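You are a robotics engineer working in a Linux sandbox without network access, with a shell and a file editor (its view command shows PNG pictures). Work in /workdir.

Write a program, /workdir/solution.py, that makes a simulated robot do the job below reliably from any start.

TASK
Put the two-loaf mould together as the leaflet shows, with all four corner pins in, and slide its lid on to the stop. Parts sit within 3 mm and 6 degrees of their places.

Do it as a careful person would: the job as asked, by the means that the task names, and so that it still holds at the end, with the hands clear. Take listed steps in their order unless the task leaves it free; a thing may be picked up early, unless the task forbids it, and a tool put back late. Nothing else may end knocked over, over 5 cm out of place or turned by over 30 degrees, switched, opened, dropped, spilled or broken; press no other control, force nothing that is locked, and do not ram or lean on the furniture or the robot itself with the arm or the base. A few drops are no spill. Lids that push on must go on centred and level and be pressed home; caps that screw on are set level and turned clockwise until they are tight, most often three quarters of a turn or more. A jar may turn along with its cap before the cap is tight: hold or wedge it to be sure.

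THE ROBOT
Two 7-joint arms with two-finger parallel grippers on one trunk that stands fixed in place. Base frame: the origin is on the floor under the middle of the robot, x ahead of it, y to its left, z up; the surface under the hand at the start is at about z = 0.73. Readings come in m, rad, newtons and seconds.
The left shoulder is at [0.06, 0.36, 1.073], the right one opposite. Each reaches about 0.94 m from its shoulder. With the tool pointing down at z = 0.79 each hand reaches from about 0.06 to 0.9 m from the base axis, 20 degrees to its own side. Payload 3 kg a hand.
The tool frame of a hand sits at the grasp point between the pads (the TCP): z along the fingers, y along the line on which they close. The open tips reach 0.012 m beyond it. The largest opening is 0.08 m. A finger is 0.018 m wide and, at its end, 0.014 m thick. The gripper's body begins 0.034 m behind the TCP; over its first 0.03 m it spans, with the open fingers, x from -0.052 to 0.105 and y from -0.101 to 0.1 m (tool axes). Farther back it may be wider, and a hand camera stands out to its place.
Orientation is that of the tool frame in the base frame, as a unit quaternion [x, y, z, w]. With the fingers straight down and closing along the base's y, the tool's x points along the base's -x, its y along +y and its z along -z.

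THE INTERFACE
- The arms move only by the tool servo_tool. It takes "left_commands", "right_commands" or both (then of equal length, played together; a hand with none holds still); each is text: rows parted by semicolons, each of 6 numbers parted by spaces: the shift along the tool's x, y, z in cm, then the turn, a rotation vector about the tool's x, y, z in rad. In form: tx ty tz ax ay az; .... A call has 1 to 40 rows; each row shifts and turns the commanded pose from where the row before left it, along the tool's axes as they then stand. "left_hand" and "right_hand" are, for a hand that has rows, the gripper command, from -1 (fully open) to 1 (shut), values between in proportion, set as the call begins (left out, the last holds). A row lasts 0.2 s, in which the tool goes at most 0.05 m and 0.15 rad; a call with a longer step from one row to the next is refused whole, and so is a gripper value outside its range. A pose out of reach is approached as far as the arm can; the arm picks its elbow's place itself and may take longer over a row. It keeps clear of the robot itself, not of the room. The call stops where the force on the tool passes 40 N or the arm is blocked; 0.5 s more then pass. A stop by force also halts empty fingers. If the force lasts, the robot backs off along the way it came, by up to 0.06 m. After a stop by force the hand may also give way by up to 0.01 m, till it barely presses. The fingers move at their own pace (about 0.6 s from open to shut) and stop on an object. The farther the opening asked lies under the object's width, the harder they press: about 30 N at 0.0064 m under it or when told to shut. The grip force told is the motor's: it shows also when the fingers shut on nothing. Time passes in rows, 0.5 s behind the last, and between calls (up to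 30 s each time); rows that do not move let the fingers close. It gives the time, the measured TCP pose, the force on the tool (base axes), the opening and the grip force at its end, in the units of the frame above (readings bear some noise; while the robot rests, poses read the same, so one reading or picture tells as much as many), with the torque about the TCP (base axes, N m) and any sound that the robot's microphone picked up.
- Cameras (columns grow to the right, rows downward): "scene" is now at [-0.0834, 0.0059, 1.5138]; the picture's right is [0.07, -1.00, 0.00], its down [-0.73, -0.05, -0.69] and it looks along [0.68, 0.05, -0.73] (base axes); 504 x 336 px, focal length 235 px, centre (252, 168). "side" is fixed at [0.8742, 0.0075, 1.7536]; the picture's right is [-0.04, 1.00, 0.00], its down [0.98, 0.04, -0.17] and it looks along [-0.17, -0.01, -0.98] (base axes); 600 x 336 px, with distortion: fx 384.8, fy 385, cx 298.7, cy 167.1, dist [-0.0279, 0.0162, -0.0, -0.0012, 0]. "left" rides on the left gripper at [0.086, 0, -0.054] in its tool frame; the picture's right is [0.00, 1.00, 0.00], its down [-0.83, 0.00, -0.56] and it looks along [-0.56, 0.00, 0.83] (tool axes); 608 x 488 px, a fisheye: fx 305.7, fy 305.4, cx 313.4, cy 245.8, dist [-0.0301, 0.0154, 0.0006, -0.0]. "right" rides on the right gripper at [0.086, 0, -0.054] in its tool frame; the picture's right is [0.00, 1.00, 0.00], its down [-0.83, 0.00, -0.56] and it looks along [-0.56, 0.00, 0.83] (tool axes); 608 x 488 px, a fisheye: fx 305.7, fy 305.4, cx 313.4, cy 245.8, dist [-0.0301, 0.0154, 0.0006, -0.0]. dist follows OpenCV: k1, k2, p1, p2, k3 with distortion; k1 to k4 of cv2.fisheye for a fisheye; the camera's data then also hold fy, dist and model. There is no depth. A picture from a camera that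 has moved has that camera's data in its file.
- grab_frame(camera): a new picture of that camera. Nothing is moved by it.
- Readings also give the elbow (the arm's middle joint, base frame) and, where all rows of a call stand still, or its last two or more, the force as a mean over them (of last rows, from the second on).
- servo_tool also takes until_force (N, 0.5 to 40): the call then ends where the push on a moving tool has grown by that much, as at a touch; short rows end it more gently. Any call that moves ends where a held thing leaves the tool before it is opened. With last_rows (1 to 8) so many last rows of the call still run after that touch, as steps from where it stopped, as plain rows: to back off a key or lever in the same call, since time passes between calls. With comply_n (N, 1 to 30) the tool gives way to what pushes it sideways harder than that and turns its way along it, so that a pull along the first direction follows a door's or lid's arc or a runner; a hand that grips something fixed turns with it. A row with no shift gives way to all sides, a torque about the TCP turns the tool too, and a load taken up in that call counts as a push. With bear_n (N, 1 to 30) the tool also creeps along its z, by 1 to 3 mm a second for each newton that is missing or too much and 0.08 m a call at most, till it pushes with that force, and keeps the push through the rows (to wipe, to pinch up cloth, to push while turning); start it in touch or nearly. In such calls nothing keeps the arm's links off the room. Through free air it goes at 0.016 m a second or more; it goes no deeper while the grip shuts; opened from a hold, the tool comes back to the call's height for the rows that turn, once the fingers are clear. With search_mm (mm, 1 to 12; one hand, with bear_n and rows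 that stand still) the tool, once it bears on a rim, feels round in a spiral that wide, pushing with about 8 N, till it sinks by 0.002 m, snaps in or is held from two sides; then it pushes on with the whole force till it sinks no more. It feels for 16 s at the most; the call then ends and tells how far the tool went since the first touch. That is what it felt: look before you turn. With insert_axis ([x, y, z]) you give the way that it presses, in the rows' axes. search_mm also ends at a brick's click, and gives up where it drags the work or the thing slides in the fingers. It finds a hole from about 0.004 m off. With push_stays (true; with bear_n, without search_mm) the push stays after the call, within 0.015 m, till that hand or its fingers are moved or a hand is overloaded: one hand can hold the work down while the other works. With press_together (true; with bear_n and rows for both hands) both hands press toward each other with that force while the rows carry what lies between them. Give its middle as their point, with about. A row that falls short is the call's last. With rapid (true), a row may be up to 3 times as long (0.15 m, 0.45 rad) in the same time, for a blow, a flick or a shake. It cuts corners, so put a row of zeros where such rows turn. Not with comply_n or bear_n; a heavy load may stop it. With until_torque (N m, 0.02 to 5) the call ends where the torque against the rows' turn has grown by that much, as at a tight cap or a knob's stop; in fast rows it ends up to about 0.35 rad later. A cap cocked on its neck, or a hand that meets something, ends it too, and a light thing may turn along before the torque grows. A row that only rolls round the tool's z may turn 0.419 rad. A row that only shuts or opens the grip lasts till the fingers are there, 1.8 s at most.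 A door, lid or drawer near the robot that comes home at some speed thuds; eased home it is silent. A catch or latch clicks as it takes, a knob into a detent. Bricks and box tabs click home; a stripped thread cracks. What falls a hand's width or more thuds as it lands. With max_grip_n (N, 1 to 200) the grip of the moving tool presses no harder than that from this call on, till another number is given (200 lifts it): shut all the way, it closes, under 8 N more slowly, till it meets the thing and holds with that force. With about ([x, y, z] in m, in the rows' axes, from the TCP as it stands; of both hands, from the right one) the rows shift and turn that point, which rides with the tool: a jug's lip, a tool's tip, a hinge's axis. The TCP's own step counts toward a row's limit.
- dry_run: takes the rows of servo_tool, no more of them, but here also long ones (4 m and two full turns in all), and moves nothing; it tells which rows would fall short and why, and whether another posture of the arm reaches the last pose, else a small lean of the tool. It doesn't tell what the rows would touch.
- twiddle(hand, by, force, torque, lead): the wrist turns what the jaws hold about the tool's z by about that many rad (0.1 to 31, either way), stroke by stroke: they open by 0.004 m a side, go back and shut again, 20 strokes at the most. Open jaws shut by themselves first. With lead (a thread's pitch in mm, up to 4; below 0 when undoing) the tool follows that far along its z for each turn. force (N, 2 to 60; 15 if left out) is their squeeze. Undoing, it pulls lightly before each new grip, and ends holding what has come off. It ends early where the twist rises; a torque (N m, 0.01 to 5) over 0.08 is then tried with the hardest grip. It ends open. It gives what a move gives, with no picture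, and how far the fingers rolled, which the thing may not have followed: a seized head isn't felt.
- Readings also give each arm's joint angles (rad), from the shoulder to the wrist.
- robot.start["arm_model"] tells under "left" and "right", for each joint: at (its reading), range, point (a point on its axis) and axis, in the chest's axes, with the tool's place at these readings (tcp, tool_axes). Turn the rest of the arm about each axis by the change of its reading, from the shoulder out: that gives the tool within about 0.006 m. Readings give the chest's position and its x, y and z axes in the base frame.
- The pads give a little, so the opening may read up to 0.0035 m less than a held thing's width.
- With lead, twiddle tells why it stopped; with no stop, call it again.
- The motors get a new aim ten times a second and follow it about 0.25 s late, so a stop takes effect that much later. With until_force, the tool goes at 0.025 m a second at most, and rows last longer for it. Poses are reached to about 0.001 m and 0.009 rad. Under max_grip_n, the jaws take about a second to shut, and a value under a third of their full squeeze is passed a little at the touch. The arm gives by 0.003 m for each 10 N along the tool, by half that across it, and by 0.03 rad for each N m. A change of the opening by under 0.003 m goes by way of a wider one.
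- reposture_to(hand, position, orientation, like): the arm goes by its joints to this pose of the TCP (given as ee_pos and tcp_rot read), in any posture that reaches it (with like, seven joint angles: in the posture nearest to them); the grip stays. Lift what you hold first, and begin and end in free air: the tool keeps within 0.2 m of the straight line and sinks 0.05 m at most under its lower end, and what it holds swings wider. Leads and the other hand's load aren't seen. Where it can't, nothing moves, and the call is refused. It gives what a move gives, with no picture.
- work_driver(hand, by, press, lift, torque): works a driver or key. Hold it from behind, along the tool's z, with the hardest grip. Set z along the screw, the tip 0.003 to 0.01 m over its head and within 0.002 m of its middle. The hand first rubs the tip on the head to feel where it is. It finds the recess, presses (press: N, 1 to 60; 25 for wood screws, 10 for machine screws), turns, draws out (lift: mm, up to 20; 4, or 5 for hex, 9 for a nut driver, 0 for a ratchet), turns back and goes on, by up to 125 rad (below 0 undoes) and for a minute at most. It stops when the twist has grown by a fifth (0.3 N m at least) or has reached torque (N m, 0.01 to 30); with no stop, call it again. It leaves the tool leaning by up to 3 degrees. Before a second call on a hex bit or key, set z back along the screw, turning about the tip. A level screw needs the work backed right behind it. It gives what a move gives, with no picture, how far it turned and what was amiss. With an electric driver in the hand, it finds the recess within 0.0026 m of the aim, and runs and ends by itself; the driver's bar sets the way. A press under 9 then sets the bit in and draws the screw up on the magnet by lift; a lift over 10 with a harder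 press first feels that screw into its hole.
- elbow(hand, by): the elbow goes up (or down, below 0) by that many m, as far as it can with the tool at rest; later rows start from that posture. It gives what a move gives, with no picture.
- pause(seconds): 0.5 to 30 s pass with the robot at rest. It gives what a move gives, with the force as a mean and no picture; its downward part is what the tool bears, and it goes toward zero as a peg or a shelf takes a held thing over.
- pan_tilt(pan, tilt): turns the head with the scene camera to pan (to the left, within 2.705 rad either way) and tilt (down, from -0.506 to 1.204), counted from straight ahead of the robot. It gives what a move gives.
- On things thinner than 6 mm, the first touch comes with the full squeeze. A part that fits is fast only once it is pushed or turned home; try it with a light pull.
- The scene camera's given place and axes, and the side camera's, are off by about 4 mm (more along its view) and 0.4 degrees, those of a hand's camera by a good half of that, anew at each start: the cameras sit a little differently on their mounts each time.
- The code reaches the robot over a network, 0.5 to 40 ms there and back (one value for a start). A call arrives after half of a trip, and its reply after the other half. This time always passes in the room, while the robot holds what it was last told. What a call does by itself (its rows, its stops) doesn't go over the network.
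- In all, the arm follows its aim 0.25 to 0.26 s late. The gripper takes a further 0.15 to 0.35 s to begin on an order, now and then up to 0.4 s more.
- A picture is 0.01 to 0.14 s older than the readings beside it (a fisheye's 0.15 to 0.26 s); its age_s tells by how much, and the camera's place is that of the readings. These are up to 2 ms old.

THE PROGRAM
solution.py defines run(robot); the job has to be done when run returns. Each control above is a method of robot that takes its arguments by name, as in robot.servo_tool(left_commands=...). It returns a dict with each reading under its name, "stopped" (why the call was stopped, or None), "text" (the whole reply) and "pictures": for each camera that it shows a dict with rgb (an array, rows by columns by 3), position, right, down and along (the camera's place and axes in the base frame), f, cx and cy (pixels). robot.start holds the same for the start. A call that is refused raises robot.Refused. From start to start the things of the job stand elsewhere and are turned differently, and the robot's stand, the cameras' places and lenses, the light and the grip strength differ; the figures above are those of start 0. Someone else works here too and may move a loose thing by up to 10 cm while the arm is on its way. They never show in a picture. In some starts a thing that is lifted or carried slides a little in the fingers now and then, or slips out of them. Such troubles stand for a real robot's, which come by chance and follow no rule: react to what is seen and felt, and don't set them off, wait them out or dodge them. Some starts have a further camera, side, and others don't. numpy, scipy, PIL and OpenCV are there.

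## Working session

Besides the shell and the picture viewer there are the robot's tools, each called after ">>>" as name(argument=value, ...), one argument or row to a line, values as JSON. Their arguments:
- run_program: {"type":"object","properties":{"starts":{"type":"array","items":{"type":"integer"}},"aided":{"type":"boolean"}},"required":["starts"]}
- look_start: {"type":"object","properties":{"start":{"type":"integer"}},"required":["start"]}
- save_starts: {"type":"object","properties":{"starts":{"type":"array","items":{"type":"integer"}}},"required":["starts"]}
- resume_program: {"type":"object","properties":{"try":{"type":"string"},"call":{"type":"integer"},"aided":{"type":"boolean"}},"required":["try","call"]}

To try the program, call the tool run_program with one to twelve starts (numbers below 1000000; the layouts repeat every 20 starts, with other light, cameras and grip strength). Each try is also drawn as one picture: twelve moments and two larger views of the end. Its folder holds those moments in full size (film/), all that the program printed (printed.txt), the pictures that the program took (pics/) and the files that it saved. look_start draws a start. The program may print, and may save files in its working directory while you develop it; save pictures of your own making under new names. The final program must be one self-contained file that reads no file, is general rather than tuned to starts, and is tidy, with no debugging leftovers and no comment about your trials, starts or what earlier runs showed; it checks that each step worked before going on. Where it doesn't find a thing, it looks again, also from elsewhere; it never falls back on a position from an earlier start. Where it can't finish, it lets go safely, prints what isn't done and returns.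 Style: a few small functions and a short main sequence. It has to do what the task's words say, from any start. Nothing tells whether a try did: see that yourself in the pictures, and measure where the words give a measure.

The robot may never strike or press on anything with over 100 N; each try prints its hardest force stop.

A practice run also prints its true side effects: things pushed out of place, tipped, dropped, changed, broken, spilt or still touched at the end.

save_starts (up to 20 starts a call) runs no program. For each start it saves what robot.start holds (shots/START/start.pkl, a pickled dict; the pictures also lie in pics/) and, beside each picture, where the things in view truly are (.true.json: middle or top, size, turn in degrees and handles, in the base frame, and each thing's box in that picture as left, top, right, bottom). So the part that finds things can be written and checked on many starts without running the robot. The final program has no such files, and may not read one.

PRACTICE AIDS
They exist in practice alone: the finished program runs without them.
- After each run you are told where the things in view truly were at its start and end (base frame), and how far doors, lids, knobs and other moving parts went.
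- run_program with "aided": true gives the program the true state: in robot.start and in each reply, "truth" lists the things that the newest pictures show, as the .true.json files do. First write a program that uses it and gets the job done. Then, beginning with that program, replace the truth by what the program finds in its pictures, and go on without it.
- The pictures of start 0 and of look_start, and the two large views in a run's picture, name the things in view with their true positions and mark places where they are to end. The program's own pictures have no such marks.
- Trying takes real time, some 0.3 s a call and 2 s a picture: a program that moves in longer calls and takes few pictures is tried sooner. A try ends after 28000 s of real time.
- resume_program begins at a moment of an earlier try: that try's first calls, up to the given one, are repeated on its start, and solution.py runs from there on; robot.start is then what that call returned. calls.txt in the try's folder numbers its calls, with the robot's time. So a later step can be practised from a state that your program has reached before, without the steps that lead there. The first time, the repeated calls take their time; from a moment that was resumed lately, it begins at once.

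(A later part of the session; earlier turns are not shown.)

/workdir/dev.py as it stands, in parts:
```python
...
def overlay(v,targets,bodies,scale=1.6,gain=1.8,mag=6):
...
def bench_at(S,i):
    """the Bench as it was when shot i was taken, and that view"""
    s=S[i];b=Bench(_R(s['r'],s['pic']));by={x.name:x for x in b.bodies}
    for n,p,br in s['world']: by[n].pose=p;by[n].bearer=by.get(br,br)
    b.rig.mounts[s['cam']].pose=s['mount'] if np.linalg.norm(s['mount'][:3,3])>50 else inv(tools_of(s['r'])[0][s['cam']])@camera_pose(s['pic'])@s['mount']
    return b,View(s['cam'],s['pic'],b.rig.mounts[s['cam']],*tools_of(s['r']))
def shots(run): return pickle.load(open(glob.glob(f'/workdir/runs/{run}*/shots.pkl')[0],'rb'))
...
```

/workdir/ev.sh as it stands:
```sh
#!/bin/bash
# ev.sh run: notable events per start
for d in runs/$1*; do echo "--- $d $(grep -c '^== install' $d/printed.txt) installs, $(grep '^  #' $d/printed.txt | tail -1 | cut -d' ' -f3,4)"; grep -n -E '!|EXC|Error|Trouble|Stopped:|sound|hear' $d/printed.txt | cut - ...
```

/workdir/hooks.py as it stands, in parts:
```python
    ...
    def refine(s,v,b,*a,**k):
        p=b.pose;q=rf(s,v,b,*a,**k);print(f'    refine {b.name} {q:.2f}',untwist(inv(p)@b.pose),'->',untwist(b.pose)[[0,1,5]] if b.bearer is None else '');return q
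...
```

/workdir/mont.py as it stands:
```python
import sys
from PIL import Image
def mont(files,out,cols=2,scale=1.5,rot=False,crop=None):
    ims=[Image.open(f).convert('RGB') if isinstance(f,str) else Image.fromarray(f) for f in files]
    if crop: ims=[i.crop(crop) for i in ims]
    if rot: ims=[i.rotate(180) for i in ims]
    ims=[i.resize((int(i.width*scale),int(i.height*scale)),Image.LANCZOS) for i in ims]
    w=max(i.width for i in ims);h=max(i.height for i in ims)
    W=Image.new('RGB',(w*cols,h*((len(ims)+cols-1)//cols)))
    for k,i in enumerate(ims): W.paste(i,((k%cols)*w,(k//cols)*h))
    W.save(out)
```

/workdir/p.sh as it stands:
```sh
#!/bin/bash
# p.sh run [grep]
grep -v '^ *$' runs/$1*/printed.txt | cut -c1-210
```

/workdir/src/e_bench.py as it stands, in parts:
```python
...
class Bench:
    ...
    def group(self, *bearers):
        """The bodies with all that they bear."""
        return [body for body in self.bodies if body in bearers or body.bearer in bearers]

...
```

>>> run_program(
  starts=[0,2,9,13,14,15],
  aided=true,
)

```text
start 0: the program ran to its end; ended at 509 s after 293 calls; force stops 0; side effects: none; picture: runs/016_start0/film.png
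truly, at the start (base frame, m): black mould base middle [0.834, -0.066, 0.738], turned -82.0 degrees; black sliding lid middle [0.628, -0.111, 0.747], turned -88.0 degrees; long mould side middle [0.738, 0.199, 0.776], turned -6.0 degrees; short mould end middle [0.637, 0.14, 0.775], turned -6.0 degrees; long mould side middle [0.743, 0.243, 0.776], turned -6.0 degrees; short mould end middle [0.824, 0.119, 0.775], turned -6.0 degrees; copper divider middle [0.731, 0.138, 0.769], turned -6.0 degrees; brass corner pin middle [0.703, -0.278, 0.771], turned -89.0 degrees; brass corner pin middle [0.748, -0.277, 0.771], turned -89.0 degrees; brass corner pin middle [0.793, -0.276, 0.771], turned -89.0 degrees; brass corner pin middle [0.838, -0.275, 0.771], turned -89.0 degrees; pin holder middle [0.771, -0.277, 0.752], turned 1.0 degrees; red press bar middle [0.75, 0.338, 0.76], turned 0.0 degrees; slotted holder middle [0.736, 0.182, 0.745], turned -6.0 degrees; white nozzle middle [0.657, 0.48, 0.75], turned -90.0 degrees; grey clamp plate middle [0.75, 0.406, 0.76], turned 0.0 degrees
truly, at the end (base frame, m): black mould base middle [0.632, -0.065, 0.738], turned -90.0 degrees; black sliding lid middle [0.63, -0.064, 0.825], turned -90.0 degrees; long mould side middle [0.671, -0.065, 0.776], turned 90.0 degrees; short mould end middle [0.632, 0.048, 0.775], turned -180.0 degrees; long mould side middle [0.593, -0.065, 0.776], turned -90.0 degrees; short mould end middle [0.632, -0.178, 0.775], turned 0.0 degrees; copper divider middle [0.632, -0.065, 0.78], turned 0.0 degrees; brass corner pin middle [0.666, 0.053, 0.77], turned 0.0 degrees; brass corner pin middle [0.599, 0.052, 0.77], turned 0.0 degrees; brass corner pin middle [0.665, -0.182, 0.77], turned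 0.0 degrees; brass corner pin middle [0.598, -0.182, 0.77], turned 3.0 degrees; white nozzle middle [0.657, 0.48, 0.75], turned -90.0 degrees; white nozzle middle [0.657, 0.535, 0.75], turned -90.0 degrees; grey clamp plate middle [0.75, 0.406, 0.76], turned 0.0 degrees; red press bar middle [0.75, 0.338, 0.76], turned 0.0 degrees; ribbed drying board middle [0.75, 0.44, 0.742], turned -90.0 degrees

start 2: the program ran to its end; ended at 536 s after 289 calls; force stops 0; side effects: none; picture: runs/016_start2/film.png
truly, at the start (base frame, m): black mould base middle [0.816, -0.109, 0.738], turned -95.0 degrees; black sliding lid middle [0.659, -0.098, 0.747], turned -82.0 degrees; long mould side middle [0.737, 0.211, 0.776], turned -13.0 degrees; short mould end middle [0.629, 0.163, 0.775], turned -13.0 degrees; long mould side middle [0.747, 0.254, 0.776], turned -13.0 degrees; short mould end middle [0.813, 0.121, 0.775], turned -13.0 degrees; copper divider middle [0.723, 0.15, 0.769], turned -13.0 degrees; brass corner pin middle [0.717, -0.327, 0.771], turned -82.0 degrees; brass corner pin middle [0.762, -0.321, 0.771], turned -82.0 degrees; brass corner pin middle [0.806, -0.315, 0.771], turned -82.0 degrees; brass corner pin middle [0.851, -0.309, 0.771], turned -82.0 degrees; slotted holder middle [0.733, 0.194, 0.745], turned -13.0 degrees; red press bar middle [0.75, 0.338, 0.76], turned 0.0 degrees; pin holder middle [0.784, -0.318, 0.752], turned 8.0 degrees; grey clamp plate middle [0.75, 0.406, 0.76], turned 0.0 degrees; white nozzle middle [0.657, 0.48, 0.75], turned -90.0 degrees
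truly, at the end (base frame, m): black mould base middle [0.633, -0.071, 0.738], turned -90.0 degrees; black sliding lid middle [0.765, -0.066, 0.747], turned -90.0 degrees; long mould side middle [0.672, -0.071, 0.776], turned 90.0 degrees; short mould end middle [0.634, 0.042, 0.775], turned 180.0 degrees; long mould side middle [0.594, -0.071, 0.776], turned -90.0 degrees; short mould end middle [0.633, -0.184, 0.775], turned 0.0 degrees; copper divider middle [0.633, -0.071, 0.78], turned -1.0 degrees; brass corner pin middle [0.669, 0.045, 0.77], turned 0.0 degrees; brass corner pin middle [0.601, 0.046, 0.77], turned 0.0 degrees; brass corner pin middle [0.667, -0.188, 0.77], turned 0.0 degrees; brass corner pin middle [0.599, -0.188, 0.77], turned 0.0 degrees; white nozzle middle [0.657, 0.48, 0.75], turned -90.0 degrees; grey clamp plate middle [0.75, 0.406, 0.76], turned 0.0 degrees; red press bar middle [0.75, 0.338, 0.76], turned 0.0 degrees; ribbed drying board middle [0.75, 0.44, 0.742], turned -90.0 degrees; brass thumb nut middle [0.765, 0.48, 0.75], turned -90.0 degrees

start 9: the program ran to its end; ended at 552 s after 322 calls; force stops 0; side effects: none; picture: runs/016_start9/film.png
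truly, at the start (base frame, m): black mould base middle [0.816, -0.075, 0.738], turned -84.0 degrees; black sliding lid middle [0.63, -0.051, 0.747], turned -93.0 degrees; long mould side middle [0.746, 0.208, 0.776], turned 12.0 degrees; short mould end middle [0.669, 0.121, 0.775], turned 12.0 degrees; long mould side middle [0.738, 0.251, 0.776], turned 12.0 degrees; short mould end middle [0.853, 0.159, 0.775], turned 12.0 degrees; copper divider middle [0.759, 0.148, 0.769], turned 12.0 degrees; brass corner pin middle [0.719, -0.298, 0.771], turned -78.0 degrees; brass corner pin middle [0.763, -0.289, 0.771], turned -78.0 degrees; brass corner pin middle [0.807, -0.28, 0.771], turned -78.0 degrees; brass corner pin middle [0.851, -0.271, 0.771], turned -78.0 degrees; red press bar middle [0.75, 0.338, 0.76], turned 0.0 degrees; slotted holder middle [0.75, 0.192, 0.745], turned 12.0 degrees; grey clamp plate middle [0.75, 0.406, 0.76], turned 0.0 degrees; white nozzle middle [0.657, 0.48, 0.75], turned -90.0 degrees; ribbed drying board middle [0.75, 0.44, 0.742], turned -90.0 degrees
truly, at the end (base frame, m): black mould base middle [0.632, -0.069, 0.738], turned -90.0 degrees; black sliding lid middle [0.633, -0.069, 0.825], turned -90.0 degrees; long mould side middle [0.671, -0.069, 0.776], turned 90.0 degrees; short mould end middle [0.632, 0.045, 0.775], turned -180.0 degrees; long mould side middle [0.594, -0.069, 0.776], turned -90.0 degrees; short mould end middle [0.632, -0.182, 0.775], turned 0.0 degrees; copper divider middle [0.632, -0.069, 0.78], turned 0.0 degrees; brass corner pin middle [0.667, 0.049, 0.77], turned 0.0 degrees; brass corner pin middle [0.599, 0.049, 0.77], turned -4.0 degrees; brass corner pin middle [0.666, -0.186,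 0.77], turned 1.0 degrees; brass corner pin middle [0.599, -0.186, 0.77], turned -3.0 degrees; white nozzle middle [0.657, 0.48, 0.75], turned -90.0 degrees; white nozzle middle [0.657, 0.535, 0.75], turned -90.0 degrees; grey clamp plate middle [0.75, 0.406, 0.76], turned 0.0 degrees; red press bar middle [0.75, 0.338, 0.76], turned 0.0 degrees; ribbed drying board middle [0.75, 0.44, 0.742], turned -90.0 degrees

start 13: the program ran to its end; ended at 497 s after 287 calls; force stops 0; side effects: none; picture: runs/016_start13/film.png
truly, at the start (base frame, m): black mould base middle [0.808, -0.075, 0.738], turned -93.0 degrees; black sliding lid middle [0.643, -0.03, 0.747], turned -83.0 degrees; long mould side middle [0.797, 0.216, 0.776], turned 1.0 degrees; short mould end middle [0.704, 0.145, 0.775], turned 1.0 degrees; long mould side middle [0.797, 0.26, 0.776], turned 1.0 degrees; short mould end middle [0.892, 0.148, 0.775], turned 1.0 degrees; copper divider middle [0.798, 0.154, 0.769], turned 1.0 degrees; brass corner pin middle [0.627, -0.292, 0.771], turned -90.0 degrees; brass corner pin middle [0.672, -0.291, 0.771], turned -90.0 degrees; brass corner pin middle [0.717, -0.291, 0.771], turned -90.0 degrees; brass corner pin middle [0.762, -0.291, 0.771], turned -90.0 degrees; red press bar middle [0.75, 0.338, 0.76], turned 0.0 degrees; grey clamp plate middle [0.75, 0.406, 0.76], turned 0.0 degrees; slotted holder middle [0.798, 0.199, 0.745], turned 1.0 degrees; white nozzle middle [0.657, 0.48, 0.75], turned -90.0 degrees; ribbed drying board middle [0.75, 0.44, 0.742], turned -90.0 degrees
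truly, at the end (base frame, m): black mould base middle [0.632, -0.038, 0.738], turned -90.0 degrees; black sliding lid middle [0.63, -0.037, 0.825], turned -90.0 degrees; long mould side middle [0.67, -0.037, 0.776], turned 90.0 degrees; short mould end middle [0.631, 0.076, 0.775], turned -180.0 degrees; long mould side middle [0.593, -0.037, 0.776], turned -90.0 degrees; short mould end middle [0.632, -0.151, 0.775], turned 0.0 degrees; copper divider middle [0.631, -0.038, 0.78], turned 0.0 degrees; brass corner pin middle [0.665, 0.08, 0.77], turned 0.0 degrees; brass corner pin middle [0.597, 0.08, 0.77], turned 0.0 degrees; brass corner pin middle [0.666, -0.154, 0.77], turned 1.0 degrees; brass corner pin middle [0.599, -0.155, 0.77], turned 1.0 degrees; white nozzle middle [0.657, 0.48, 0.75], turned -90.0 degrees; white nozzle middle [0.657, 0.535, 0.75], turned -90.0 degrees; pin holder middle [0.694, -0.291, 0.752], turned 1.0 degrees; grey clamp plate middle [0.75, 0.406, 0.76], turned 0.0 degrees; red press bar middle [0.75, 0.338, 0.76], turned 0.0 degrees

start 14: the program ran to its end; ended at 501 s after 291 calls; force stops 0; side effects: none; picture: runs/016_start14/film.png
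truly, at the start (base frame, m): black mould base middle [0.82, -0.08, 0.738], turned -103.0 degrees; black sliding lid middle [0.63, -0.02, 0.747], turned -87.0 degrees; long mould side middle [0.734, 0.226, 0.776], turned -1.0 degrees; short mould end middle [0.639, 0.157, 0.775], turned -1.0 degrees; long mould side middle [0.735, 0.27, 0.776], turned -1.0 degrees; short mould end middle [0.827, 0.155, 0.775], turned -1.0 degrees; copper divider middle [0.733, 0.164, 0.769], turned -1.0 degrees; brass corner pin middle [0.614, -0.292, 0.771], turned -92.0 degrees; brass corner pin middle [0.659, -0.294, 0.771], turned -92.0 degrees; brass corner pin middle [0.704, -0.295, 0.771], turned -92.0 degrees; brass corner pin middle [0.749, -0.297, 0.771], turned -92.0 degrees; pin holder middle [0.681, -0.294, 0.752], turned -2.0 degrees; slotted holder middle [0.734, 0.209, 0.745], turned -1.0 degrees; red press bar middle [0.75, 0.338, 0.76], turned 0.0 degrees; grey clamp plate middle [0.75, 0.406, 0.76], turned 0.0 degrees; white nozzle middle [0.657, 0.48, 0.75], turned -90.0 degrees
truly, at the end (base frame, m): black mould base middle [0.633, -0.029, 0.738], turned -90.0 degrees; black sliding lid middle [0.633, -0.028, 0.825], turned -90.0 degrees; long mould side middle [0.672, -0.028, 0.776], turned 90.0 degrees; short mould end middle [0.634, 0.085, 0.775], turned 180.0 degrees; long mould side middle [0.594, -0.028, 0.776], turned -90.0 degrees; short mould end middle [0.632, -0.142, 0.775], turned 0.0 degrees; copper divider middle [0.633, -0.029, 0.78], turned 0.0 degrees; brass corner pin middle [0.668, 0.089, 0.77], turned 0.0 degrees; brass corner pin middle [0.6, 0.089, 0.77], turned -1.0 degrees; brass corner pin middle [0.667, -0.146, 0.77], turned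 -1.0 degrees; brass corner pin middle [0.599, -0.146, 0.77], turned -1.0 degrees; white nozzle middle [0.657, 0.48, 0.75], turned -90.0 degrees; white nozzle middle [0.657, 0.535, 0.75], turned -90.0 degrees; pin holder middle [0.681, -0.293, 0.752], turned -2.0 degrees; grey clamp plate middle [0.75, 0.406, 0.76], turned 0.0 degrees; red press bar middle [0.75, 0.338, 0.76], turned 0.0 degrees

start 15: the program ran to its end; ended at 465 s after 255 calls; force stops 0; side effects: none; picture: runs/016_start15/film.png
truly, at the start (base frame, m): black mould base middle [0.809, -0.083, 0.738], turned -84.0 degrees; black sliding lid middle [0.641, -0.051, 0.747], turned -83.0 degrees; long mould side middle [0.787, 0.203, 0.776], turned -7.0 degrees; short mould end middle [0.685, 0.145, 0.775], turned -7.0 degrees; long mould side middle [0.793, 0.247, 0.776], turned -7.0 degrees; short mould end middle [0.872, 0.122, 0.775], turned -7.0 degrees; copper divider middle [0.78, 0.142, 0.769], turned -7.0 degrees; brass corner pin middle [0.679, -0.328, 0.771], turned -74.0 degrees; brass corner pin middle [0.722, -0.316, 0.771], turned -74.0 degrees; brass corner pin middle [0.766, -0.304, 0.771], turned -74.0 degrees; brass corner pin middle [0.809, -0.292, 0.771], turned -74.0 degrees; red press bar middle [0.75, 0.338, 0.76], turned 0.0 degrees; grey clamp plate middle [0.75, 0.406, 0.76], turned 0.0 degrees; white nozzle middle [0.657, 0.48, 0.75], turned -90.0 degrees; slotted holder middle [0.785, 0.186, 0.745], turned -7.0 degrees; ribbed drying board middle [0.75, 0.44, 0.742], turned -90.0 degrees
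truly, at the end (base frame, m): black mould base middle [0.63, -0.063, 0.738], turned -90.0 degrees; black sliding lid middle [0.63, -0.064, 0.825], turned -90.0 degrees; long mould side middle [0.669, -0.063, 0.776], turned 90.0 degrees; short mould end middle [0.63, 0.05, 0.775], turned -180.0 degrees; long mould side middle [0.591, -0.063, 0.776], turned -90.0 degrees; short mould end middle [0.63, -0.177, 0.775], turned 0.0 degrees; copper divider middle [0.63, -0.063, 0.78], turned 0.0 degrees; brass corner pin middle [0.664, 0.054, 0.77], turned 0.0 degrees; brass corner pin middle [0.596, 0.054, 0.77], turned 0.0 degrees; brass corner pin middle [0.664, -0.18, 0.77], turned 0.0 degrees; brass corner pin middle [0.596, -0.181, 0.77], turned -1.0 degrees; white nozzle middle [0.657, 0.48, 0.75], turned -90.0 degrees; white nozzle middle [0.657, 0.535, 0.75], turned -90.0 degrees; grey clamp plate middle [0.75, 0.406, 0.76], turned 0.0 degrees; red press bar middle [0.75, 0.338, 0.76], turned 0.0 degrees; pin holder middle [0.744, -0.31, 0.752], turned 16.0 degrees
```

```bash
cd /workdir; ./ev.sh 016 20; ./p.sh 016_start2 | awk '/== install lid/{f=1} f' | cut -c1-170 | head -70
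```

```text
--- runs/016_start0 10 installs, #293 t509/1033
346:  !TROUBLE the pin 4 did not come along
--- runs/016_start13 10 installs, #287 t497/1037
--- runs/016_start14 10 installs, #291 t501/983
--- runs/016_start15 10 installs, #255 t465/949
96:  !SLID near side [ 0.07  0.22 -0.29 -0.01  5.11 -0.24]
--- runs/016_start2 10 installs, #289 t536/982
36:  !TROUBLE the lid did not come along
357:  !SLID pin 3 [ -0.81  -0.01 -16.14   0.01   0.    -0.  ]
485:  !TROUBLE the right hand was stopped on its way
518:  !TROUBLE the base was not found
519:Stopped: the base was not found. Not in place: 
--- runs/016_start9 10 installs, #322 t552/1056
288:  !TROUBLE the pin 2 did not come along
378:  !TROUBLE the pin 4 did not come along
== install lid
  #249 t429/828 l [468.4 398.1 987.4 0.1 -0.0 0.1] e[-1.6 -1.9 -2.6|0.1 -0.0 0.1] F[0.0 0.5 -0.3] T[-0.01 0.04 -0.01] w19.5 g0 
  #250 t434/834 r [761.9 -66.4 910.4 180.2 0.0 -0.2] e[-0.1 1.0 0.4|0.2 0.0 -0.2] F[0.3 0.7 0.2] T[-0.05 0.03 0.05] w62.5 g0 
  #251 t439/838 r [761.9 -68.7 817.3 180.1 0.0 -0.2] e[-0.1 -1.3 -0.2|0.1 0.0 -0.2] F[0.1 0.2 0.3] T[-0.02 0.00 0.00] w62.5 g0 
  shot 34 right #253
    refine lid 0.40 [-0.06  1.95  0.    0.    0.    0.15] -> [763.95 -67.34 -89.85]
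    refine lid 0.42 [-0.13  0.9   0.    0.    0.    0.06] -> [765.9  -67.28 -89.94]
    refine lid 0.23 [-0.03  0.9   0.    0.    0.   -1.29] -> [762.88 -67.26 -83.79]
    refine lid 0.13 [-0.2   0.07  0.    0.    0.    1.51] -> [765.11 -67.22 -98.49]
    refine lid 0.10 [ 0.39 -0.07  0.    0.    0.   -1.16] -> [780.   -67.8  -81.16]
  #254 t446/848 r [692.3 -68.2 981.2 -0.0 0.5 -0.1] e[0.3 -0.8 1.2|-0.0 0.5 -0.1] F[0.6 0.0 0.8] T[-0.01 -0.01 -0.01] w62.5 g0 
  shot 35 right #256
    refine lid 0.96 [0.58 1.84 0.   0.   0.   0.13] -> [763.84 -67.99 -89.87]
  #257 t453/855 r [763.7 -68.0 910.4 180.0 0.3 0.2] e[-0.1 -0.0 0.4|-0.1 0.3 0.2] F[-0.2 0.9 0.0] T[0.00 -0.05 0.02] w62.5 g0 
  #258 t458/860 r [764.4 -67.8 817.6 180.3 -0.2 -0.2] e[0.6 0.2 0.1|0.2 -0.2 -0.2] F[-0.9 -0.1 -0.2] T[-0.01 -0.01 0.01] w62.5 g0 
  shot 36 right #260
    refine lid 0.49 [ 0.02  0.25  0.    0.    0.   -0.08] -> [764.09 -68.01 -89.95]
    refine lid 0.48 [ 0.02  0.26  0.    0.    0.   -0.11] -> [764.1  -68.01 -89.98]
    refine lid 0.20 [-0.48  0.66  0.    0.    0.    1.87] -> [764.57 -67.63 -98.  ]
    refine lid 0.11 [-0.13 -2.    0.    0.    0.   -1.44] -> [779.85 -68.21 -81.31]
    refine lid 0.06 [-0.41 -2.72  0.    0.    0.    3.01] -> [ 785.31  -69.89 -101.86]
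  #261 t465/869 r [693.7 -68.3 980.5 0.0 0.0 0.2] e[-0.1 -0.3 0.5|0.0 0.0 0.2] F[0.2 0.6 0.2] T[0.03 -0.02 0.00] w62.5 g0 
  shot 37 right #263
    refine lid 1.00 [-0.44  0.17  0.    0.    0.   -0.09] -> [764.01 -67.55 -89.96]
  #264 t472/876 r [763.7 -67.1 908.9 180.5 -0.2 0.2] e[-0.3 0.4 -1.1|0.4 -0.2 0.2] F[0.5 0.8 0.3] T[-0.02 0.05 -0.03] w62.5 g0 
  #265 t476/880 r [764.2 -67.3 818.7 179.8 0.1 -0.2] e[0.2 0.2 1.2|-0.3 0.1 -0.2] F[-0.2 -0.6 0.7] T[-0.02 0.00 0.00] w62.5 g0 
  shot 38 right #267
    refine lid 0.60 [-0.23 -0.08  0.    0.    0.    0.02] -> [763.93 -67.32 -89.94]
  #268 t479/885 r [764.4 -67.3 789.1 179.8 0.1 -0.2] e[0.5 0.0 1.6|-0.3 0.1 -0.2] F[-0.4 -0.2 0.4] T[0.01 0.03 0.01] w62.5 g0 
  #269 t480/886 r [764.3 -67.6 787.7 179.8 0.1 -0.2] e[0.4 -0.3 0.2|-0.3 0.1 -0.2] F[0.0 -0.3 -0.2] T[-0.03 0.01 -0.02] w62.5 g0 
  #270 t482/888 r [764.4 -67.5 757.1 179.8 0.1 -0.2] e[0.5 -0.2 -0.4|-0.3 0.1 -0.2] F[-1.3 0.8 -0.6] T[-0.01 -0.03 0.00] w62.5 g0 
  #271 t484/891 r [764.5 -67.5 757.3 179.8 0.1 -0.1] e[0.6 -0.2 -0.2|-0.3 0.1 -0.1] F[1.6 0.1 -0.1] T[0.20 -0.12 -0.03] w43.8 g27 
  #272 t485/894 r [764.4 -67.9 801.7 179.8 -0.0 -0.1] e[0.5 -0.6 -0.8|-0.3 -0.0 -0.1] F[-1.0 1.0 -3.8] T[0.00 -0.01 0.01] w43.8 g27 
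  #273 t487/897 r [699.5 -175.4 911.1 179.4 0.6 -0.2] e[68.0 115.7 1.1|0.0 0.5 -0.2] F[-0.5 -1.9 1.9] T[0.22 -0.08 0.04] w0.0 g21 stopped in row 8 (right hand): the held 
  !TROUBLE the right hand was stopped on its way
== recover lid
  #274 t488/898 r [700.4 -171.4 910.0 179.8 0.5 -0.3] e[0.9 4.0 -1.1|0.3 -0.1 -0.1] F[0.2 1.0 0.4] T[-0.02 -0.02 -0.01] w62.2 g0 
  #275 t490/900 r [700.3 -171.1 949.8 179.8 0.5 -0.3] e[-0.1 0.3 -0.2|0.0 0.0 0.0] F[0.4 -0.8 -0.9] T[0.01 0.02 0.00] w62.2 g0 
  #276 t491/902 r [634.9 -71.0 910.3 179.5 0.0 0.2] e[1.6 0.1 0.3|0.1 0.0 0.2] F[0.6 -0.1 0.2] T[0.01 0.01 0.02] w62.2 g0 
  #277 t492/903 r [632.4 -71.0 894.6 179.5 -0.1 0.0] e[-0.9 0.1 -0.9|0.1 -0.1 0.0] F[0.4 1.3 -0.9] T[0.02 0.02 -0.02] w62.2 g0 
  shot 39 right #279
    refine base 0.36 [-0.31  0.17  0.    0.    0.    0.39] -> [633.45 -70.76 -90.21]
    refine base 0.32 [ 0.84 -1.45  0.    0.    0.    0.3 ] -> [618.54 -59.89 -90.31]
    refine base 0.19 [-1.04  1.41  0.    0.    0.   -2.06] -> [651.37 -54.98 -90.17]
    refine base 0.23 [-1.62  0.1   0.    0.    0.   -0.07] -> [634.9  -57.44 -83.18]
    refine base 0.25 [-1.8   0.5   0.    0.    0.   -0.18] -> [641.68 -57.32 -95.78]
  #280 t505/923 r [562.5 -70.9 979.2 -0.3 0.1 -0.0] e[-0.8 0.2 -0.8|-0.3 0.1 -0.0] F[0.5 0.1 -0.1] T[-0.01 0.04 -0.03] w62.2 g0 
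  shot 40 right #282
    refine base 0.34 [0.21 1.5  0.   0.   0.   0.07] -> [634.78 -71.29 -90.54]
    refine base 0.16 [0.28 1.22 0.   0.   0.   0.25] -> [633.21 -71.36 -90.35]
    refine base 0.27 [ 1.78 -0.9   0.    0.    0.    0.17] -> [604.48 -64.   -77.94]
    refine base 0.26 [ 2.    0.69  0.    0.    0.   -0.43] -> [623.84 -73.01 -86.03]
    refine base 0.22 [ 1.08 -0.24  0.    0.    0.    0.33] -> [ 607.57  -81.08 -100.28]
  #283 t514/942 r [519.5 -2.3 981.1 0.2 0.0 0.0] e[-0.5 -1.2 1.1|0.2 0.0 0.0] F[-0.6 -0.4 0.3] T[-0.01 0.02 -0.02] w62.2 g0 
  shot 41 right #285
    refine base 0.36 [0.17 1.14 0.   0.   0.   0.19] -> [634.42 -71.25 -90.41]
    refine base 0.36 [0.14 2.36 0.   0.   0.   0.14] -> [634.36 -71.22 -90.47]
    refine base 0.28 [1.68 0.15 0.   0.   0.   0.23] -> [623.5  -66.68 -77.87]
    refine base 0.34 [-2.61  1.16  0.    0.    0.   -1.09] -> [641.96 -68.37 -86.7 ]
    refine base 0.27 [ 0.82  0.17  0.    0.    0.   -0.74] -> [635.3  -65.85 -81.35]
  #286 t525/962 r [519.6 -141.2 978.9 0.3 0.1 0.3] e[-0.4 -0.1 -1.1|0.3 0.1 0.3] F[0.5 -1.1 -0.7] T[-0.02 -0.01 0.01] w62.2 g0 
  shot 42 right #288
    refine base 0.50 [0.21 0.97 0.   0.   0.   0.24] -> [634.26 -71.29 -90.37]
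    refine base 0.48 [0.27 2.38 0.   0.   0.   0.23] -> [634.37 -71.36 -90.37]
    refine base 0.27 [-2.16 -0.66  0.    0.    0.   -0.52] -> [ 607.75  -71.82 -101.13]
    refine base 0.33 [ 2.63 -1.96  0.    0.    0.    0.04] -> [638.9  -73.59 -93.07]
    refine base 0.29 [-1.81 -0.14  0.    0.    0.   -0.05] -> [632.12 -75.25 -98.16]
  !TROUBLE the base was not found
Stopped: the base was not found. Not in place: 
== withdraw
```

```bash
cd /workdir && cat dev.py; ./p.sh 016_start2 | sed -n 24,52p | cut -c1-200;  ./p.sh 016_start2 | sed -n 345,375p | cut -c1-200
```

```text
import pickle,glob,sys,time
import numpy as np
np.set_printoptions(precision=2,suppress=True,linewidth=170)
for f in sorted(glob.glob('/workdir/src/*.py')): exec(compile(open(f).read(),f,'exec'))
from mont import mont
def tools_of(r):
    T={}
    for h in HANDS:
        T[h]=frame(*np.array(r[h+'_ee_pos'])*1000);T[h][:3,:3]=Rotation.from_quat(r[h+'_tcp_rot']).as_matrix()@np.diag([-1,1,-1])
    return T,{h:r[h+'_width']*1000 for h in HANDS}
def load_views(run):
    S=pickle.load(open(f'/workdir/runs/{run}/shots.pkl','rb'))
    N=frame(-85.8,0,54.2);N[:3,:3]=[[0,.8271,.5621],[1,0,0],[0,.5621,-.8271]];M={h:Body(h,None,N.copy(),h) for h in HANDS}
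    return S,M,[View(s['cam'],s['pic'],M[s['cam']],*tools_of(s['r'])) if s['cam'] in HANDS else None for s in S]
def overlay(v,targets,bodies,scale=1.6,gain=1.8,mag=6):
    im=cv2.resize(np.clip(v.rgb*gain,0,255).astype('u1'),None,fx=scale,fy=scale,interpolation=cv2.INTER_CUBIC)
    for b in targets:
        e=v.edges(b,bodies)
        if not len(e):continue
        P=b.place(v.tools);u=v.project(carry(P,e[:,0]));q,n,w=v.match(P,e,2)
        for a,c,k in zip(u,q,w):
            f=lambda p:tuple(((p+.5)*scale*16).astype(int).tolist())
            if k>0.1: cv2.line(im,f(a),f(a+(c-a)*mag),(255,0,0),1,cv2.LINE_AA,4)
            cv2.circle(im,f(a),14,(0,255,0) if k>0.1 else (255,0,255),-1,cv2.LINE_AA,4)
    return im
def desc(b): return np.r_[b.pose[:3,3],Rotation.from_matrix(b.pose[:3,:3]).as_euler('ZYX',degrees=True)]
def ortho(v,T,u,w,ur,wr,s,gain=1.5,grid=5):
    a=np.arange(ur[0],ur[1],1/s);b=np.arange(wr[1],wr[0],-1/s)
    p=a[None,:,None]*np.array(u)+b[:,None,None]*np.array(w)
    im=np.clip(v.sample(v.project(carry(T,p)))*gain,0,255).astype('u1').copy()
    for x in range(int(np.ceil(ur[0]/grid))*grid,int(ur[1]),grid):
        cv2.putText(im,str(x),(int((x-ur[0])*s),10),0,.35,(255,255,0))
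        for y in range(int(np.ceil(wr[0]/grid))*grid,int(wr[1]),grid): cv2.circle(im,(int((x-ur[0])*s),int((wr[1]-y)*s)),1,(0,255,0),-1)
    for y in range(int(np.ceil(wr[0]/grid))*grid,int(wr[1]),grid): cv2.putText(im,str(y),(0,int((wr[1]-y)*s)),0,.35,(255,255,0))
    return im
class _R: 
    def __init__(s,r,p): s.start=dict(r,pictures={h:p for h in HANDS})
def bench_at(S,i):
    """the Bench as it was when shot i was taken, and that view"""
    s=S[i];b=Bench(_R(s['r'],s['pic']));by={x.name:x for x in b.bodies}
    for n,p,br in s['world']: by[n].pose=p;by[n].bearer=by.get(br,br)
    b.rig.mounts[s['cam']].pose=s['mount'] if np.linalg.norm(s['mount'][:3,3])>50 else inv(tools_of(s['r'])[0][s['cam']])@camera_pose(s['pic'])@s['mount']
    return b,View(s['cam'],s['pic'],b.rig.mounts[s['cam']],*tools_of(s['r']))
def shots(run): return pickle.load(open(glob.glob(f'/workdir/runs/{run}*/shots.pkl')[0],'rb'))
KIND={'side':'long mould side','end':'short mould end','pin':'brass corner pin','divider':'copper divider','lid':'black sliding lid','base':'black mould base','rack':'slotted holder','holder':'pin holder'}
MID={'side':(0,5.15,30),'end':(0,-13,29.5),'pin':(0,0,-4),'divider':(0,0,34),'lid':(0,0,9),'base':(0,0,-8),'rack':(0,0,15),'holder':(0,0,22)}
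def kind(b): return [w for w in b.name.split() if w in KIND][-1] if not b.name.startswith('pin ') or 'holder' in b.name else 'pin'
def true_of(s,b,tools):
    t=s['truth']
    if not t: return None
    t=t['things'] if isinstance(t,dict) else t
    k=kind(b);c=carry(b.place(tools),MID[k])
    L=[x for x in t if x['name']==KIND[k]]
    if not L: return None
    x=min(L,key=lambda x:np.linalg.norm(np.array(x['centre'])*1000-c))
    return np.array(x['centre'])*1000-c,x
== make_room
  #8 t16/22 l [659.6 -98.3 910.8 7.6 -13.9 0.1] e[0.8 0.4 0.8|0.0 0.1 0.1] F[-0.4 -0.3 1.0] T[0.02 0.02 -0.01] w61.9 g0 
  #9 t21/26 l [659.0 -99.6 816.0 7.6 -13.9 -0.0] e[0.2 -0.9 -1.5|0.0 0.1 -0.0] F[-0.5 0.5 0.4] T[-0.02 -0.03 0.01] w61.9 g0 
  shot 2 left #11
      TRUE loaf mould leaflet [1054.  -64.  863.] yaw -105.0 tilt 0
    refine lid 0.83 [-0.23  0.26  0.    0.    0.    0.09] -> [658.99 -98.44 -82.33]
  #12 t24/32 l [658.7 -99.0 785.9 7.6 -13.9 0.1] e[-0.3 -0.6 -1.6|-0.1 0.1 0.1] F[-0.1 0.0 -1.3] T[0.00 0.00 0.04] w61.9 g0 
  #13 t25/33 l [658.7 -99.0 786.1 7.6 -13.9 -0.0] e[-0.3 -0.6 -1.4|-0.0 0.1 -0.0] F[0.2 0.1 -0.4] T[0.01 -0.01 0.00] w61.9 g0 
  #14 t26/34 l [658.8 -98.8 787.1 7.6 -13.9 -0.0] e[-0.2 -0.4 -0.4|-0.0 0.1 -0.0] F[0.0 0.5 0.6] T[-0.02 -0.03 0.01] w61.9 g0 
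  #15 t27/36 l [659.4 -98.8 757.4 7.6 -13.9 0.1] e[0.4 -0.4 -0.1|-0.1 0.1 0.1] F[0.0 0.2 -0.4] T[0.00 0.05 0.02] w61.9 g0 
  #16 t29/39 l [659.7 -99.3 757.5 7.5 -13.8 -0.2] e[0.7 -0.9 0.0|-0.1 0.2 -0.2] F[-1.2 0.5 -0.6] T[-0.30 0.03 -0.07] w43.8 g27 
  #17 t31/42 l [659.9 -98.5 802.4 7.5 -14.3 -0.3] e[0.9 -0.1 -0.1|-0.1 -0.3 -0.3] F[0.1 -0.9 0.5] T[0.04 0.02 -0.01] w0.0 g20 stopped in row 5 (left hand): the held thing left the tool
  !TROUBLE the lid did not come along
== recover lid
  #18 t33/43 l [659.9 -98.5 802.4 7.5 -14.3 -0.3] e[0.0 0.0 0.0|0.0 0.0 0.0] F[1.0 -0.1 0.3] T[0.01 0.00 0.00] w61.7 g0 
  #19 t34/44 l [659.9 -98.2 842.6 7.5 -14.3 -0.3] e[0.0 0.3 0.2|0.0 0.0 0.0] F[-0.3 -1.2 -0.8] T[0.00 -0.02 0.02] w61.7 g0 
  shot 3 left #21
    refine lid 0.74 [ 0.09  0.12  0.    0.    0.   -0.05] -> [658.89 -98.77 -82.46]
  #22 t37/49 l [659.7 -97.9 818.0 7.5 -14.3 -0.3] e[0.8 0.9 0.5|0.0 -0.3 -0.3] F[0.2 -0.5 -0.2] T[0.03 -0.01 -0.01] w61.7 g0 
  shot 4 left #24
    refine lid 0.79 [-0.26  0.26  0.    0.    0.   -0.21] -> [659.11 -98.47 -82.67]
  #25 t40/54 l [659.7 -98.4 787.3 7.5 -14.3 -0.3] e[0.6 0.1 -0.2|0.2 -0.3 -0.3] F[-0.3 0.8 -0.3] T[0.00 -0.03 -0.05] w61.7 g0 
  #26 t41/55 l [659.8 -98.4 787.5 7.5 -13.9 0.4] e[0.7 0.1 0.0|0.1 0.1 0.4] F[0.8 -0.1 -0.3] T[0.03 -0.01 0.03] w61.7 g0 
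  #27 t43/57 l [659.8 -98.5 757.4 7.5 -13.9 0.4] e[0.7 -0.0 -0.1|0.1 0.1 0.4] F[-0.4 -0.5 -1.2] T[0.00 0.00 0.01] w61.7 g0 
  #28 t45/60 l [659.4 -98.5 757.3 7.3 -13.9 -0.1] e[0.3 -0.0 -0.2|-0.0 0.1 -0.1] F[-2.2 0.5 5.4] T[0.44 0.04 0.28] w43.9 g26 
  #29 t46/63 l [659.9 -98.1 801.6 7.3 -13.8 0.0] e[0.8 0.4 -0.9|-0.1 0.2 0.0] F[0.3 -0.4 -3.9] T[-0.02 0.00 0.03] w43.9 g27 
  #30 t49/69 l [660.9 229.9 910.8 -0.2 -13.8 0.1] e[0.6 -0.1 0.8|-0.2 0.1 0.1] F[0.0 -1.1 -4.0] T[0.11 -0.02 0.03] w43.9 g27 
  #31 t50/72 l [660.5 229.4 887.7 -0.1 -13.8 0.1] e[0.2 -0.6 -1.6|-0.1 0.1 0.1] F[-0.8 0.1 -3.0] T[0.02 0.00 0.02] w43.9 g27 
  #32 t54/79 r [787.4 -107.5 909.6 -4.8 -14.8 -0.2] e[0.8 -0.5 -0.4|0.1 0.2 -0.2] F[-1.0 0.5 0.0] T[0.00 -0.01 0.01] w60.2 g0 
    refine pin 3 0.51 [-0.46  0.08 -0.45  0.02  0.   -0.  ] -> 
    refine pin 3 0.68 [-0.81 -0.   -1.14  0.01  0.   -0.  ] -> 
    refine pin 3 0.04 [ 0.01  0.03 -0.25 -0.    0.09 -0.  ] -> 
    refine pin 3 0.05 [ 0.36  0.05 -0.46 -0.    0.5  -0.  ] -> 
    refine pin 3 0.07 [ 0.49  0.04  1.6   0.01  0.57 -0.  ] -> 
    refine pin 3 0.37 [-2.19 -0.08 -0.01 -0.    1.58  0.  ] -> 
    refine pin 3 0.32 [-0.77 -0.06 -0.25 -0.01  0.23  0.01] -> 
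    refine pin 3 0.12 [-0.37  0.01  0.58  0.   -0.53 -0.  ] -> 
    refine pin 3 0.19 [-0.63  0.14  0.58  0.03  0.37  0.01] -> 
    refine pin 3 0.40 [-2.67 -0.04  1.43 -0.01  1.22  0.  ] -> 
    refine pin 3 0.42 [-1.69 -0.07  1.07 -0.01  0.68  0.01] -> 
    refine pin 3 0.45 [-0.08 -0.07  0.8  -0.01 -0.01  0.01] -> 
  !SLID pin 3 [ -0.81  -0.01 -16.14   0.01   0.    -0.  ]
  #197 t338/612 r [666.0 -186.9 847.6 90.2 -0.2 -0.0] e[-0.4 0.7 -0.1|0.6 -0.2 0.0] F[-0.7 0.6 -0.4] T[-0.02 -0.02 0.00] w14.6 g27 
  #198 t339/613 r [666.1 -187.5 847.2 89.5 -0.2 0.0] e[-0.3 0.1 -0.5|-0.1 -0.2 0.0] F[0.5 0.4 -1.4] T[0.02 0.02 -0.01] w14.6 g27 
  #199 t343/623 r [667.1 -187.6 810.6 89.6 -0.1 -0.1] e[0.7 -0.0 6.9|-0.0 -0.1 -0.1] F[-2.6 -1.6 11.6] T[-0.01 0.09 0.05] w14.6 g27 
   lead [ 0.02 -0.77  3.86]
  #200 t346/648 r [666.6 -187.2 810.4 89.6 -0.2 -0.2] e[0.2 0.4 2.8|-0.0 -0.2 -0.2] F[1.4 -0.1 4.4] T[0.03 0.01 -0.02] w14.6 g28 
   lead [ 0.51 -0.36  3.66]
  #201 t347/655 r [666.7 -187.4 810.3 89.6 -0.2 -0.1] e[0.3 0.2 6.6|-0.0 -0.2 -0.1] F[-1.4 -0.3 10.9] T[0.03 0.10 0.01] w14.6 g26 
   lead [ 0.31 -0.37  3.56]
  #202 t348/662 r [666.8 -187.4 810.3 89.6 -0.2 0.0] e[0.4 0.2 6.6|-0.0 -0.2 0.0] F[0.2 -0.6 0.4] T[-0.02 -0.01 0.02] w31.5 g0 
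  #203 t350/663 r [665.7 -187.5 864.1 89.6 -0.2 0.0] e[-1.1 -0.1 -6.2|0.0 0.0 0.0] F[0.3 0.8 0.7] T[0.01 0.04 -0.01] w31.5 g0 
  shot 27 right #205
      TRUE brass corner pin [ 667. -188.  770.] yaw 0.0 tilt 1
    refine base 0.79 [-0.06  0.03  0.    0.    0.    0.19] -> [633.22 -70.88 -90.21]
    refine pin 3 0.93 [-0.31 -0.41  0.08 -0.14  0.02 -0.  ] -> 
   sight pin 3 ok
== install pin 4
  #206 t355/670 r [849.5 -307.8 902.9 7.3 -1.8 -0.2] e[-1.3 1.0 -7.1|-0.3 0.2 -0.2] F[-0.1 0.1 1.0] T[-0.01 0.01 0.02] w31.5 g0 
  #207 t358/672 r [852.2 -310.1 853.8 8.0 -1.8 -0.2] e[1.4 -1.3 1.8|0.3 0.2 -0.2] F[0.3 0.1 1.2] T[-0.01 0.01 0.00] w31.5 g0 
```

```bash
cd /workdir && for d in runs/015*; do echo "-- $d"; grep -E 'RES|!' $d/printed.txt | cut -c1-150; done | head -120; sed -n 268,276p runs/016_start2/calls.txt | cut -c1-400; ls runs/016_start2 runs/016_start2/film
```

```text
-- runs/015_start0
RES 0 left end 45:3.7 110:3.7 carry:3.7 None
RES 1 divider 45:3.4 110:3.4 carry:3.4 None
  !SLID divider [ 1.73 -0.02 -0.89  0.03 11.38 -0.01]
  !TROUBLE the divider met something above its place
-- runs/015_start10
RES 0 left end 45:3.7 110:3.7 carry:3.7 None
RES 1 divider 45:3.8 110:3.8 carry:3.8 None
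  !TROUBLE the left hand did not get to the rack
-- runs/015_start11
RES 0 left end 45:3.5 110:3.5 carry:3.5 None
RES 1 divider 45:3.6 110:3.6 carry:3.6 None
  !SLID divider [ 0.44 -0.   -3.62  0.02  0.    0.01]
RES 2 left end 8:3.6 16:3.6 24:3.6 32:3.6 45:3.6 70:3.6 110:3.6 carry:3.6 None
RES 3 divider 8:3.6 16:3.6 24:3.6 32:3.6 45:3.6 70:3.6 110:3.6 carry:3.6 None
  !TROUBLE the divider did not go in
-- runs/015_start12
RES 0 left end 45:3.6 110:3.6 carry:3.6 None
RES 1 divider 45:3.7 110:3.7 carry:3.7 None
  !TROUBLE the left hand did not get to the rack
-- runs/015_start2
RES 0 left end 45:3.9 110:3.9 carry:3.8 None
  !SLID left end [ 1.34  0.05 -9.55  0.   -1.36  0.02]
  !TROUBLE the left end met something above its place
-- runs/015_start9
RES 0 left end 45:3.8 110:3.8 carry:3.8 None
RES 1 divider 45:3.9 110:3.9 carry:3.9 None
  !SLID divider [ 0.78 -0.09 -2.97 -0.05 -0.    0.21]
RES 2 left end 8:3.8 16:3.8 24:3.8 32:3.8 45:3.8 70:3.8 110:3.8 carry:3.8 None
RES 3 divider 8:3.3 16:3.3 24:3.3 32:3.3 45:3.3 70:3.3 110:3.3 carry:3.3 None
  !TROUBLE the divider did not go in
268 479.3 s servo_tool
269 480.0 s servo_tool
270 481.9 s servo_tool
271 483.6 s servo_tool
272 485.1 s servo_tool
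273 487.0 s servo_tool
274 488.4 s servo_tool
275 489.7 s servo_tool
276 491.0 s servo_tool
runs/016_start2:
calls.txt
film
film.png
pics
printed.txt
shots.pkl
solution.py

runs/016_start2/film:
00_0s.png
01_27s.png
02_50s.png
03_84s.png
04_109s.png
05_141s.png
06_176s.png
07_223s.png
08_280s.png
09_366s.png
10_453s.png
11_536s.png
```

```bash
cd /workdir && ./p.sh 016_start15 | sed -n 62,112p | grep -v refine | cut -c1-200; cat > o.py <<'EOF'
from dev import *
run=sys.argv[1];S=shots(run);ims=[]
for a in sys.argv[2:]:
    i,n=a.split(':');b,v=bench_at(S,int(i));B=[x for x in b.bodies if x.name==n.replace('_',' ')][0]
    if B.bearer is None: print(b.refine(v,B,reaches=(8,5,3,2)))
    ims.append(overlay(v,b.group(B),b.bodies,scale=1.5))
cv2.imwrite('/workdir/o.png',np.hstack(ims)[...,::-1])
EOF
python3 o.py 016_start2 36:lid 38:lid
```

```text
  #37 t76/132 l [761.9 -64.0 758.0 -0.0 -13.7 0.1] e[-0.9 -0.3 -0.1|0.0 0.1 -0.0] F[-0.3 0.1 -1.4] T[0.01 0.00 -0.01] w62.0 g0 
  #38 t77/134 l [762.1 -63.0 817.1 -0.0 -13.7 0.1] e[0.2 1.0 -0.9|0.0 0.0 0.0] F[0.2 0.0 0.6] T[-0.01 -0.02 0.01] w62.0 g0 
== install near side
  #39 t80/137 l [794.3 244.3 908.5 -7.5 0.1 -0.4] e[1.0 1.0 -1.5|-0.0 0.1 -0.4] F[0.4 0.6 -0.9] T[-0.05 -0.02 0.00] w30.0 g0 
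  #40 t82/140 l [793.4 242.9 861.0 -7.5 0.1 -0.1] e[0.1 -0.4 0.4|-0.0 0.1 -0.1] F[0.8 0.8 0.0] T[-0.04 0.00 -0.02] w30.0 g0 
  shot 5 left #42
      TRUE black sliding lid [762. -64. 747.] yaw -90.0 tilt 0
      TRUE brass thumb nut [765. 480. 750.] yaw -90.0 tilt 0
  #43 t86/145 l [792.8 244.0 831.1 -7.5 -0.0 -0.1] e[-0.1 0.2 0.5|-0.1 -0.0 -0.1] F[-0.8 -0.4 -0.7] T[0.00 0.01 -0.03] w30.0 g0 
  #44 t88/147 l [792.6 244.2 800.3 -7.5 -0.0 -0.1] e[-0.3 0.4 -0.3|-0.1 -0.0 -0.1] F[0.1 0.0 0.3] T[0.00 0.01 0.02] w30.0 g0 
  #45 t89/150 l [792.6 244.3 800.4 -7.5 -0.0 -0.1] e[-0.3 0.5 -0.2|-0.1 -0.0 -0.1] F[0.2 0.1 0.2] T[0.00 -0.01 0.07] w9.0 g23 
  #46 t91/154 l [792.7 244.4 845.8 -7.5 -0.0 -0.1] e[-0.2 0.6 0.2|-0.1 -0.0 -0.1] F[0.1 1.0 -1.4] T[0.01 0.01 -0.04] w9.0 g23 
  #47 t94/162 l [590.5 -65.4 908.9 -89.6 0.1 0.4] e[0.1 0.1 -1.1|0.0 0.1 0.4] F[0.1 0.2 -2.7] T[-0.05 0.02 -0.01] w9.0 g23 
  #48 t98/171 l [589.2 -64.4 829.2 -89.5 0.1 -0.2] e[-1.2 1.1 0.4|0.1 0.1 -0.2] F[-0.3 -0.2 -1.8] T[-0.02 -0.04 0.00] w9.0 g23 
  shot 6 left #50
      TRUE long mould side [591. -65. 804.] yaw -89.0 tilt 0
  !SLID near side [ 0.07  0.22 -0.29 -0.01  5.11 -0.24]
  #51 t101/181 l [589.3 -64.6 814.3 -90.2 -4.9 0.1] e[-0.4 0.3 0.2|-0.3 0.2 0.1] F[1.8 0.1 -1.8] T[0.03 -0.14 -0.09] w9.1 g23 
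  #52 t103/185 l [589.7 -64.2 805.9 -89.9 -4.9 0.1] e[0.0 0.7 7.8|0.0 0.2 0.1] F[-0.3 4.9 11.8] T[0.19 0.05 -0.03] w9.0 g23 
   lead [-0.84  0.12  4.81]
  #53 t106/193 l [587.5 -64.6 802.7 -89.9 -4.8 -0.1] e[-2.2 0.3 -0.2|0.0 0.3 -0.1] F[0.6 -0.3 -0.4] T[0.06 0.01 0.02] w9.0 g23 
   lead [-0.59 -2.24  1.62]
  #54 t107/196 l [588.6 -64.7 800.2 -90.0 -4.8 -0.1] e[-1.1 0.2 2.1|-0.0 0.3 -0.1] F[-1.6 0.6 2.6] T[0.19 0.02 0.07] w9.0 g23 
   lead [-0.5  -1.14 -0.88]
  #55 t109/198 l [588.7 -64.6 800.3 -89.9 -4.9 -0.2] e[-1.0 0.3 2.2|0.0 0.2 -0.2] F[0.7 0.1 -1.2] T[-0.04 0.01 0.02] w29.9 g0 
  #56 t111/200 l [588.7 -65.1 857.9 -89.9 -4.9 -0.2] e[0.0 -0.5 -2.4|0.0 0.0 0.0] F[-0.5 0.0 -0.5] T[-0.03 0.03 0.02] w29.9 g0 
  shot 7 left #58
      TRUE long mould side [591. -65. 776.] yaw -90.0 tilt 0
   sight near side ok
== install far side
  #59 t116/206 l [788.3 199.9 907.3 -187.7 0.3 0.4] e[1.0 -0.2 -2.7|-0.3 0.3 0.4] F[0.6 -0.7 0.2] T[0.02 -0.02 -0.01] w29.9 g0 
0.49268912905276546
0.5990990990990991
```

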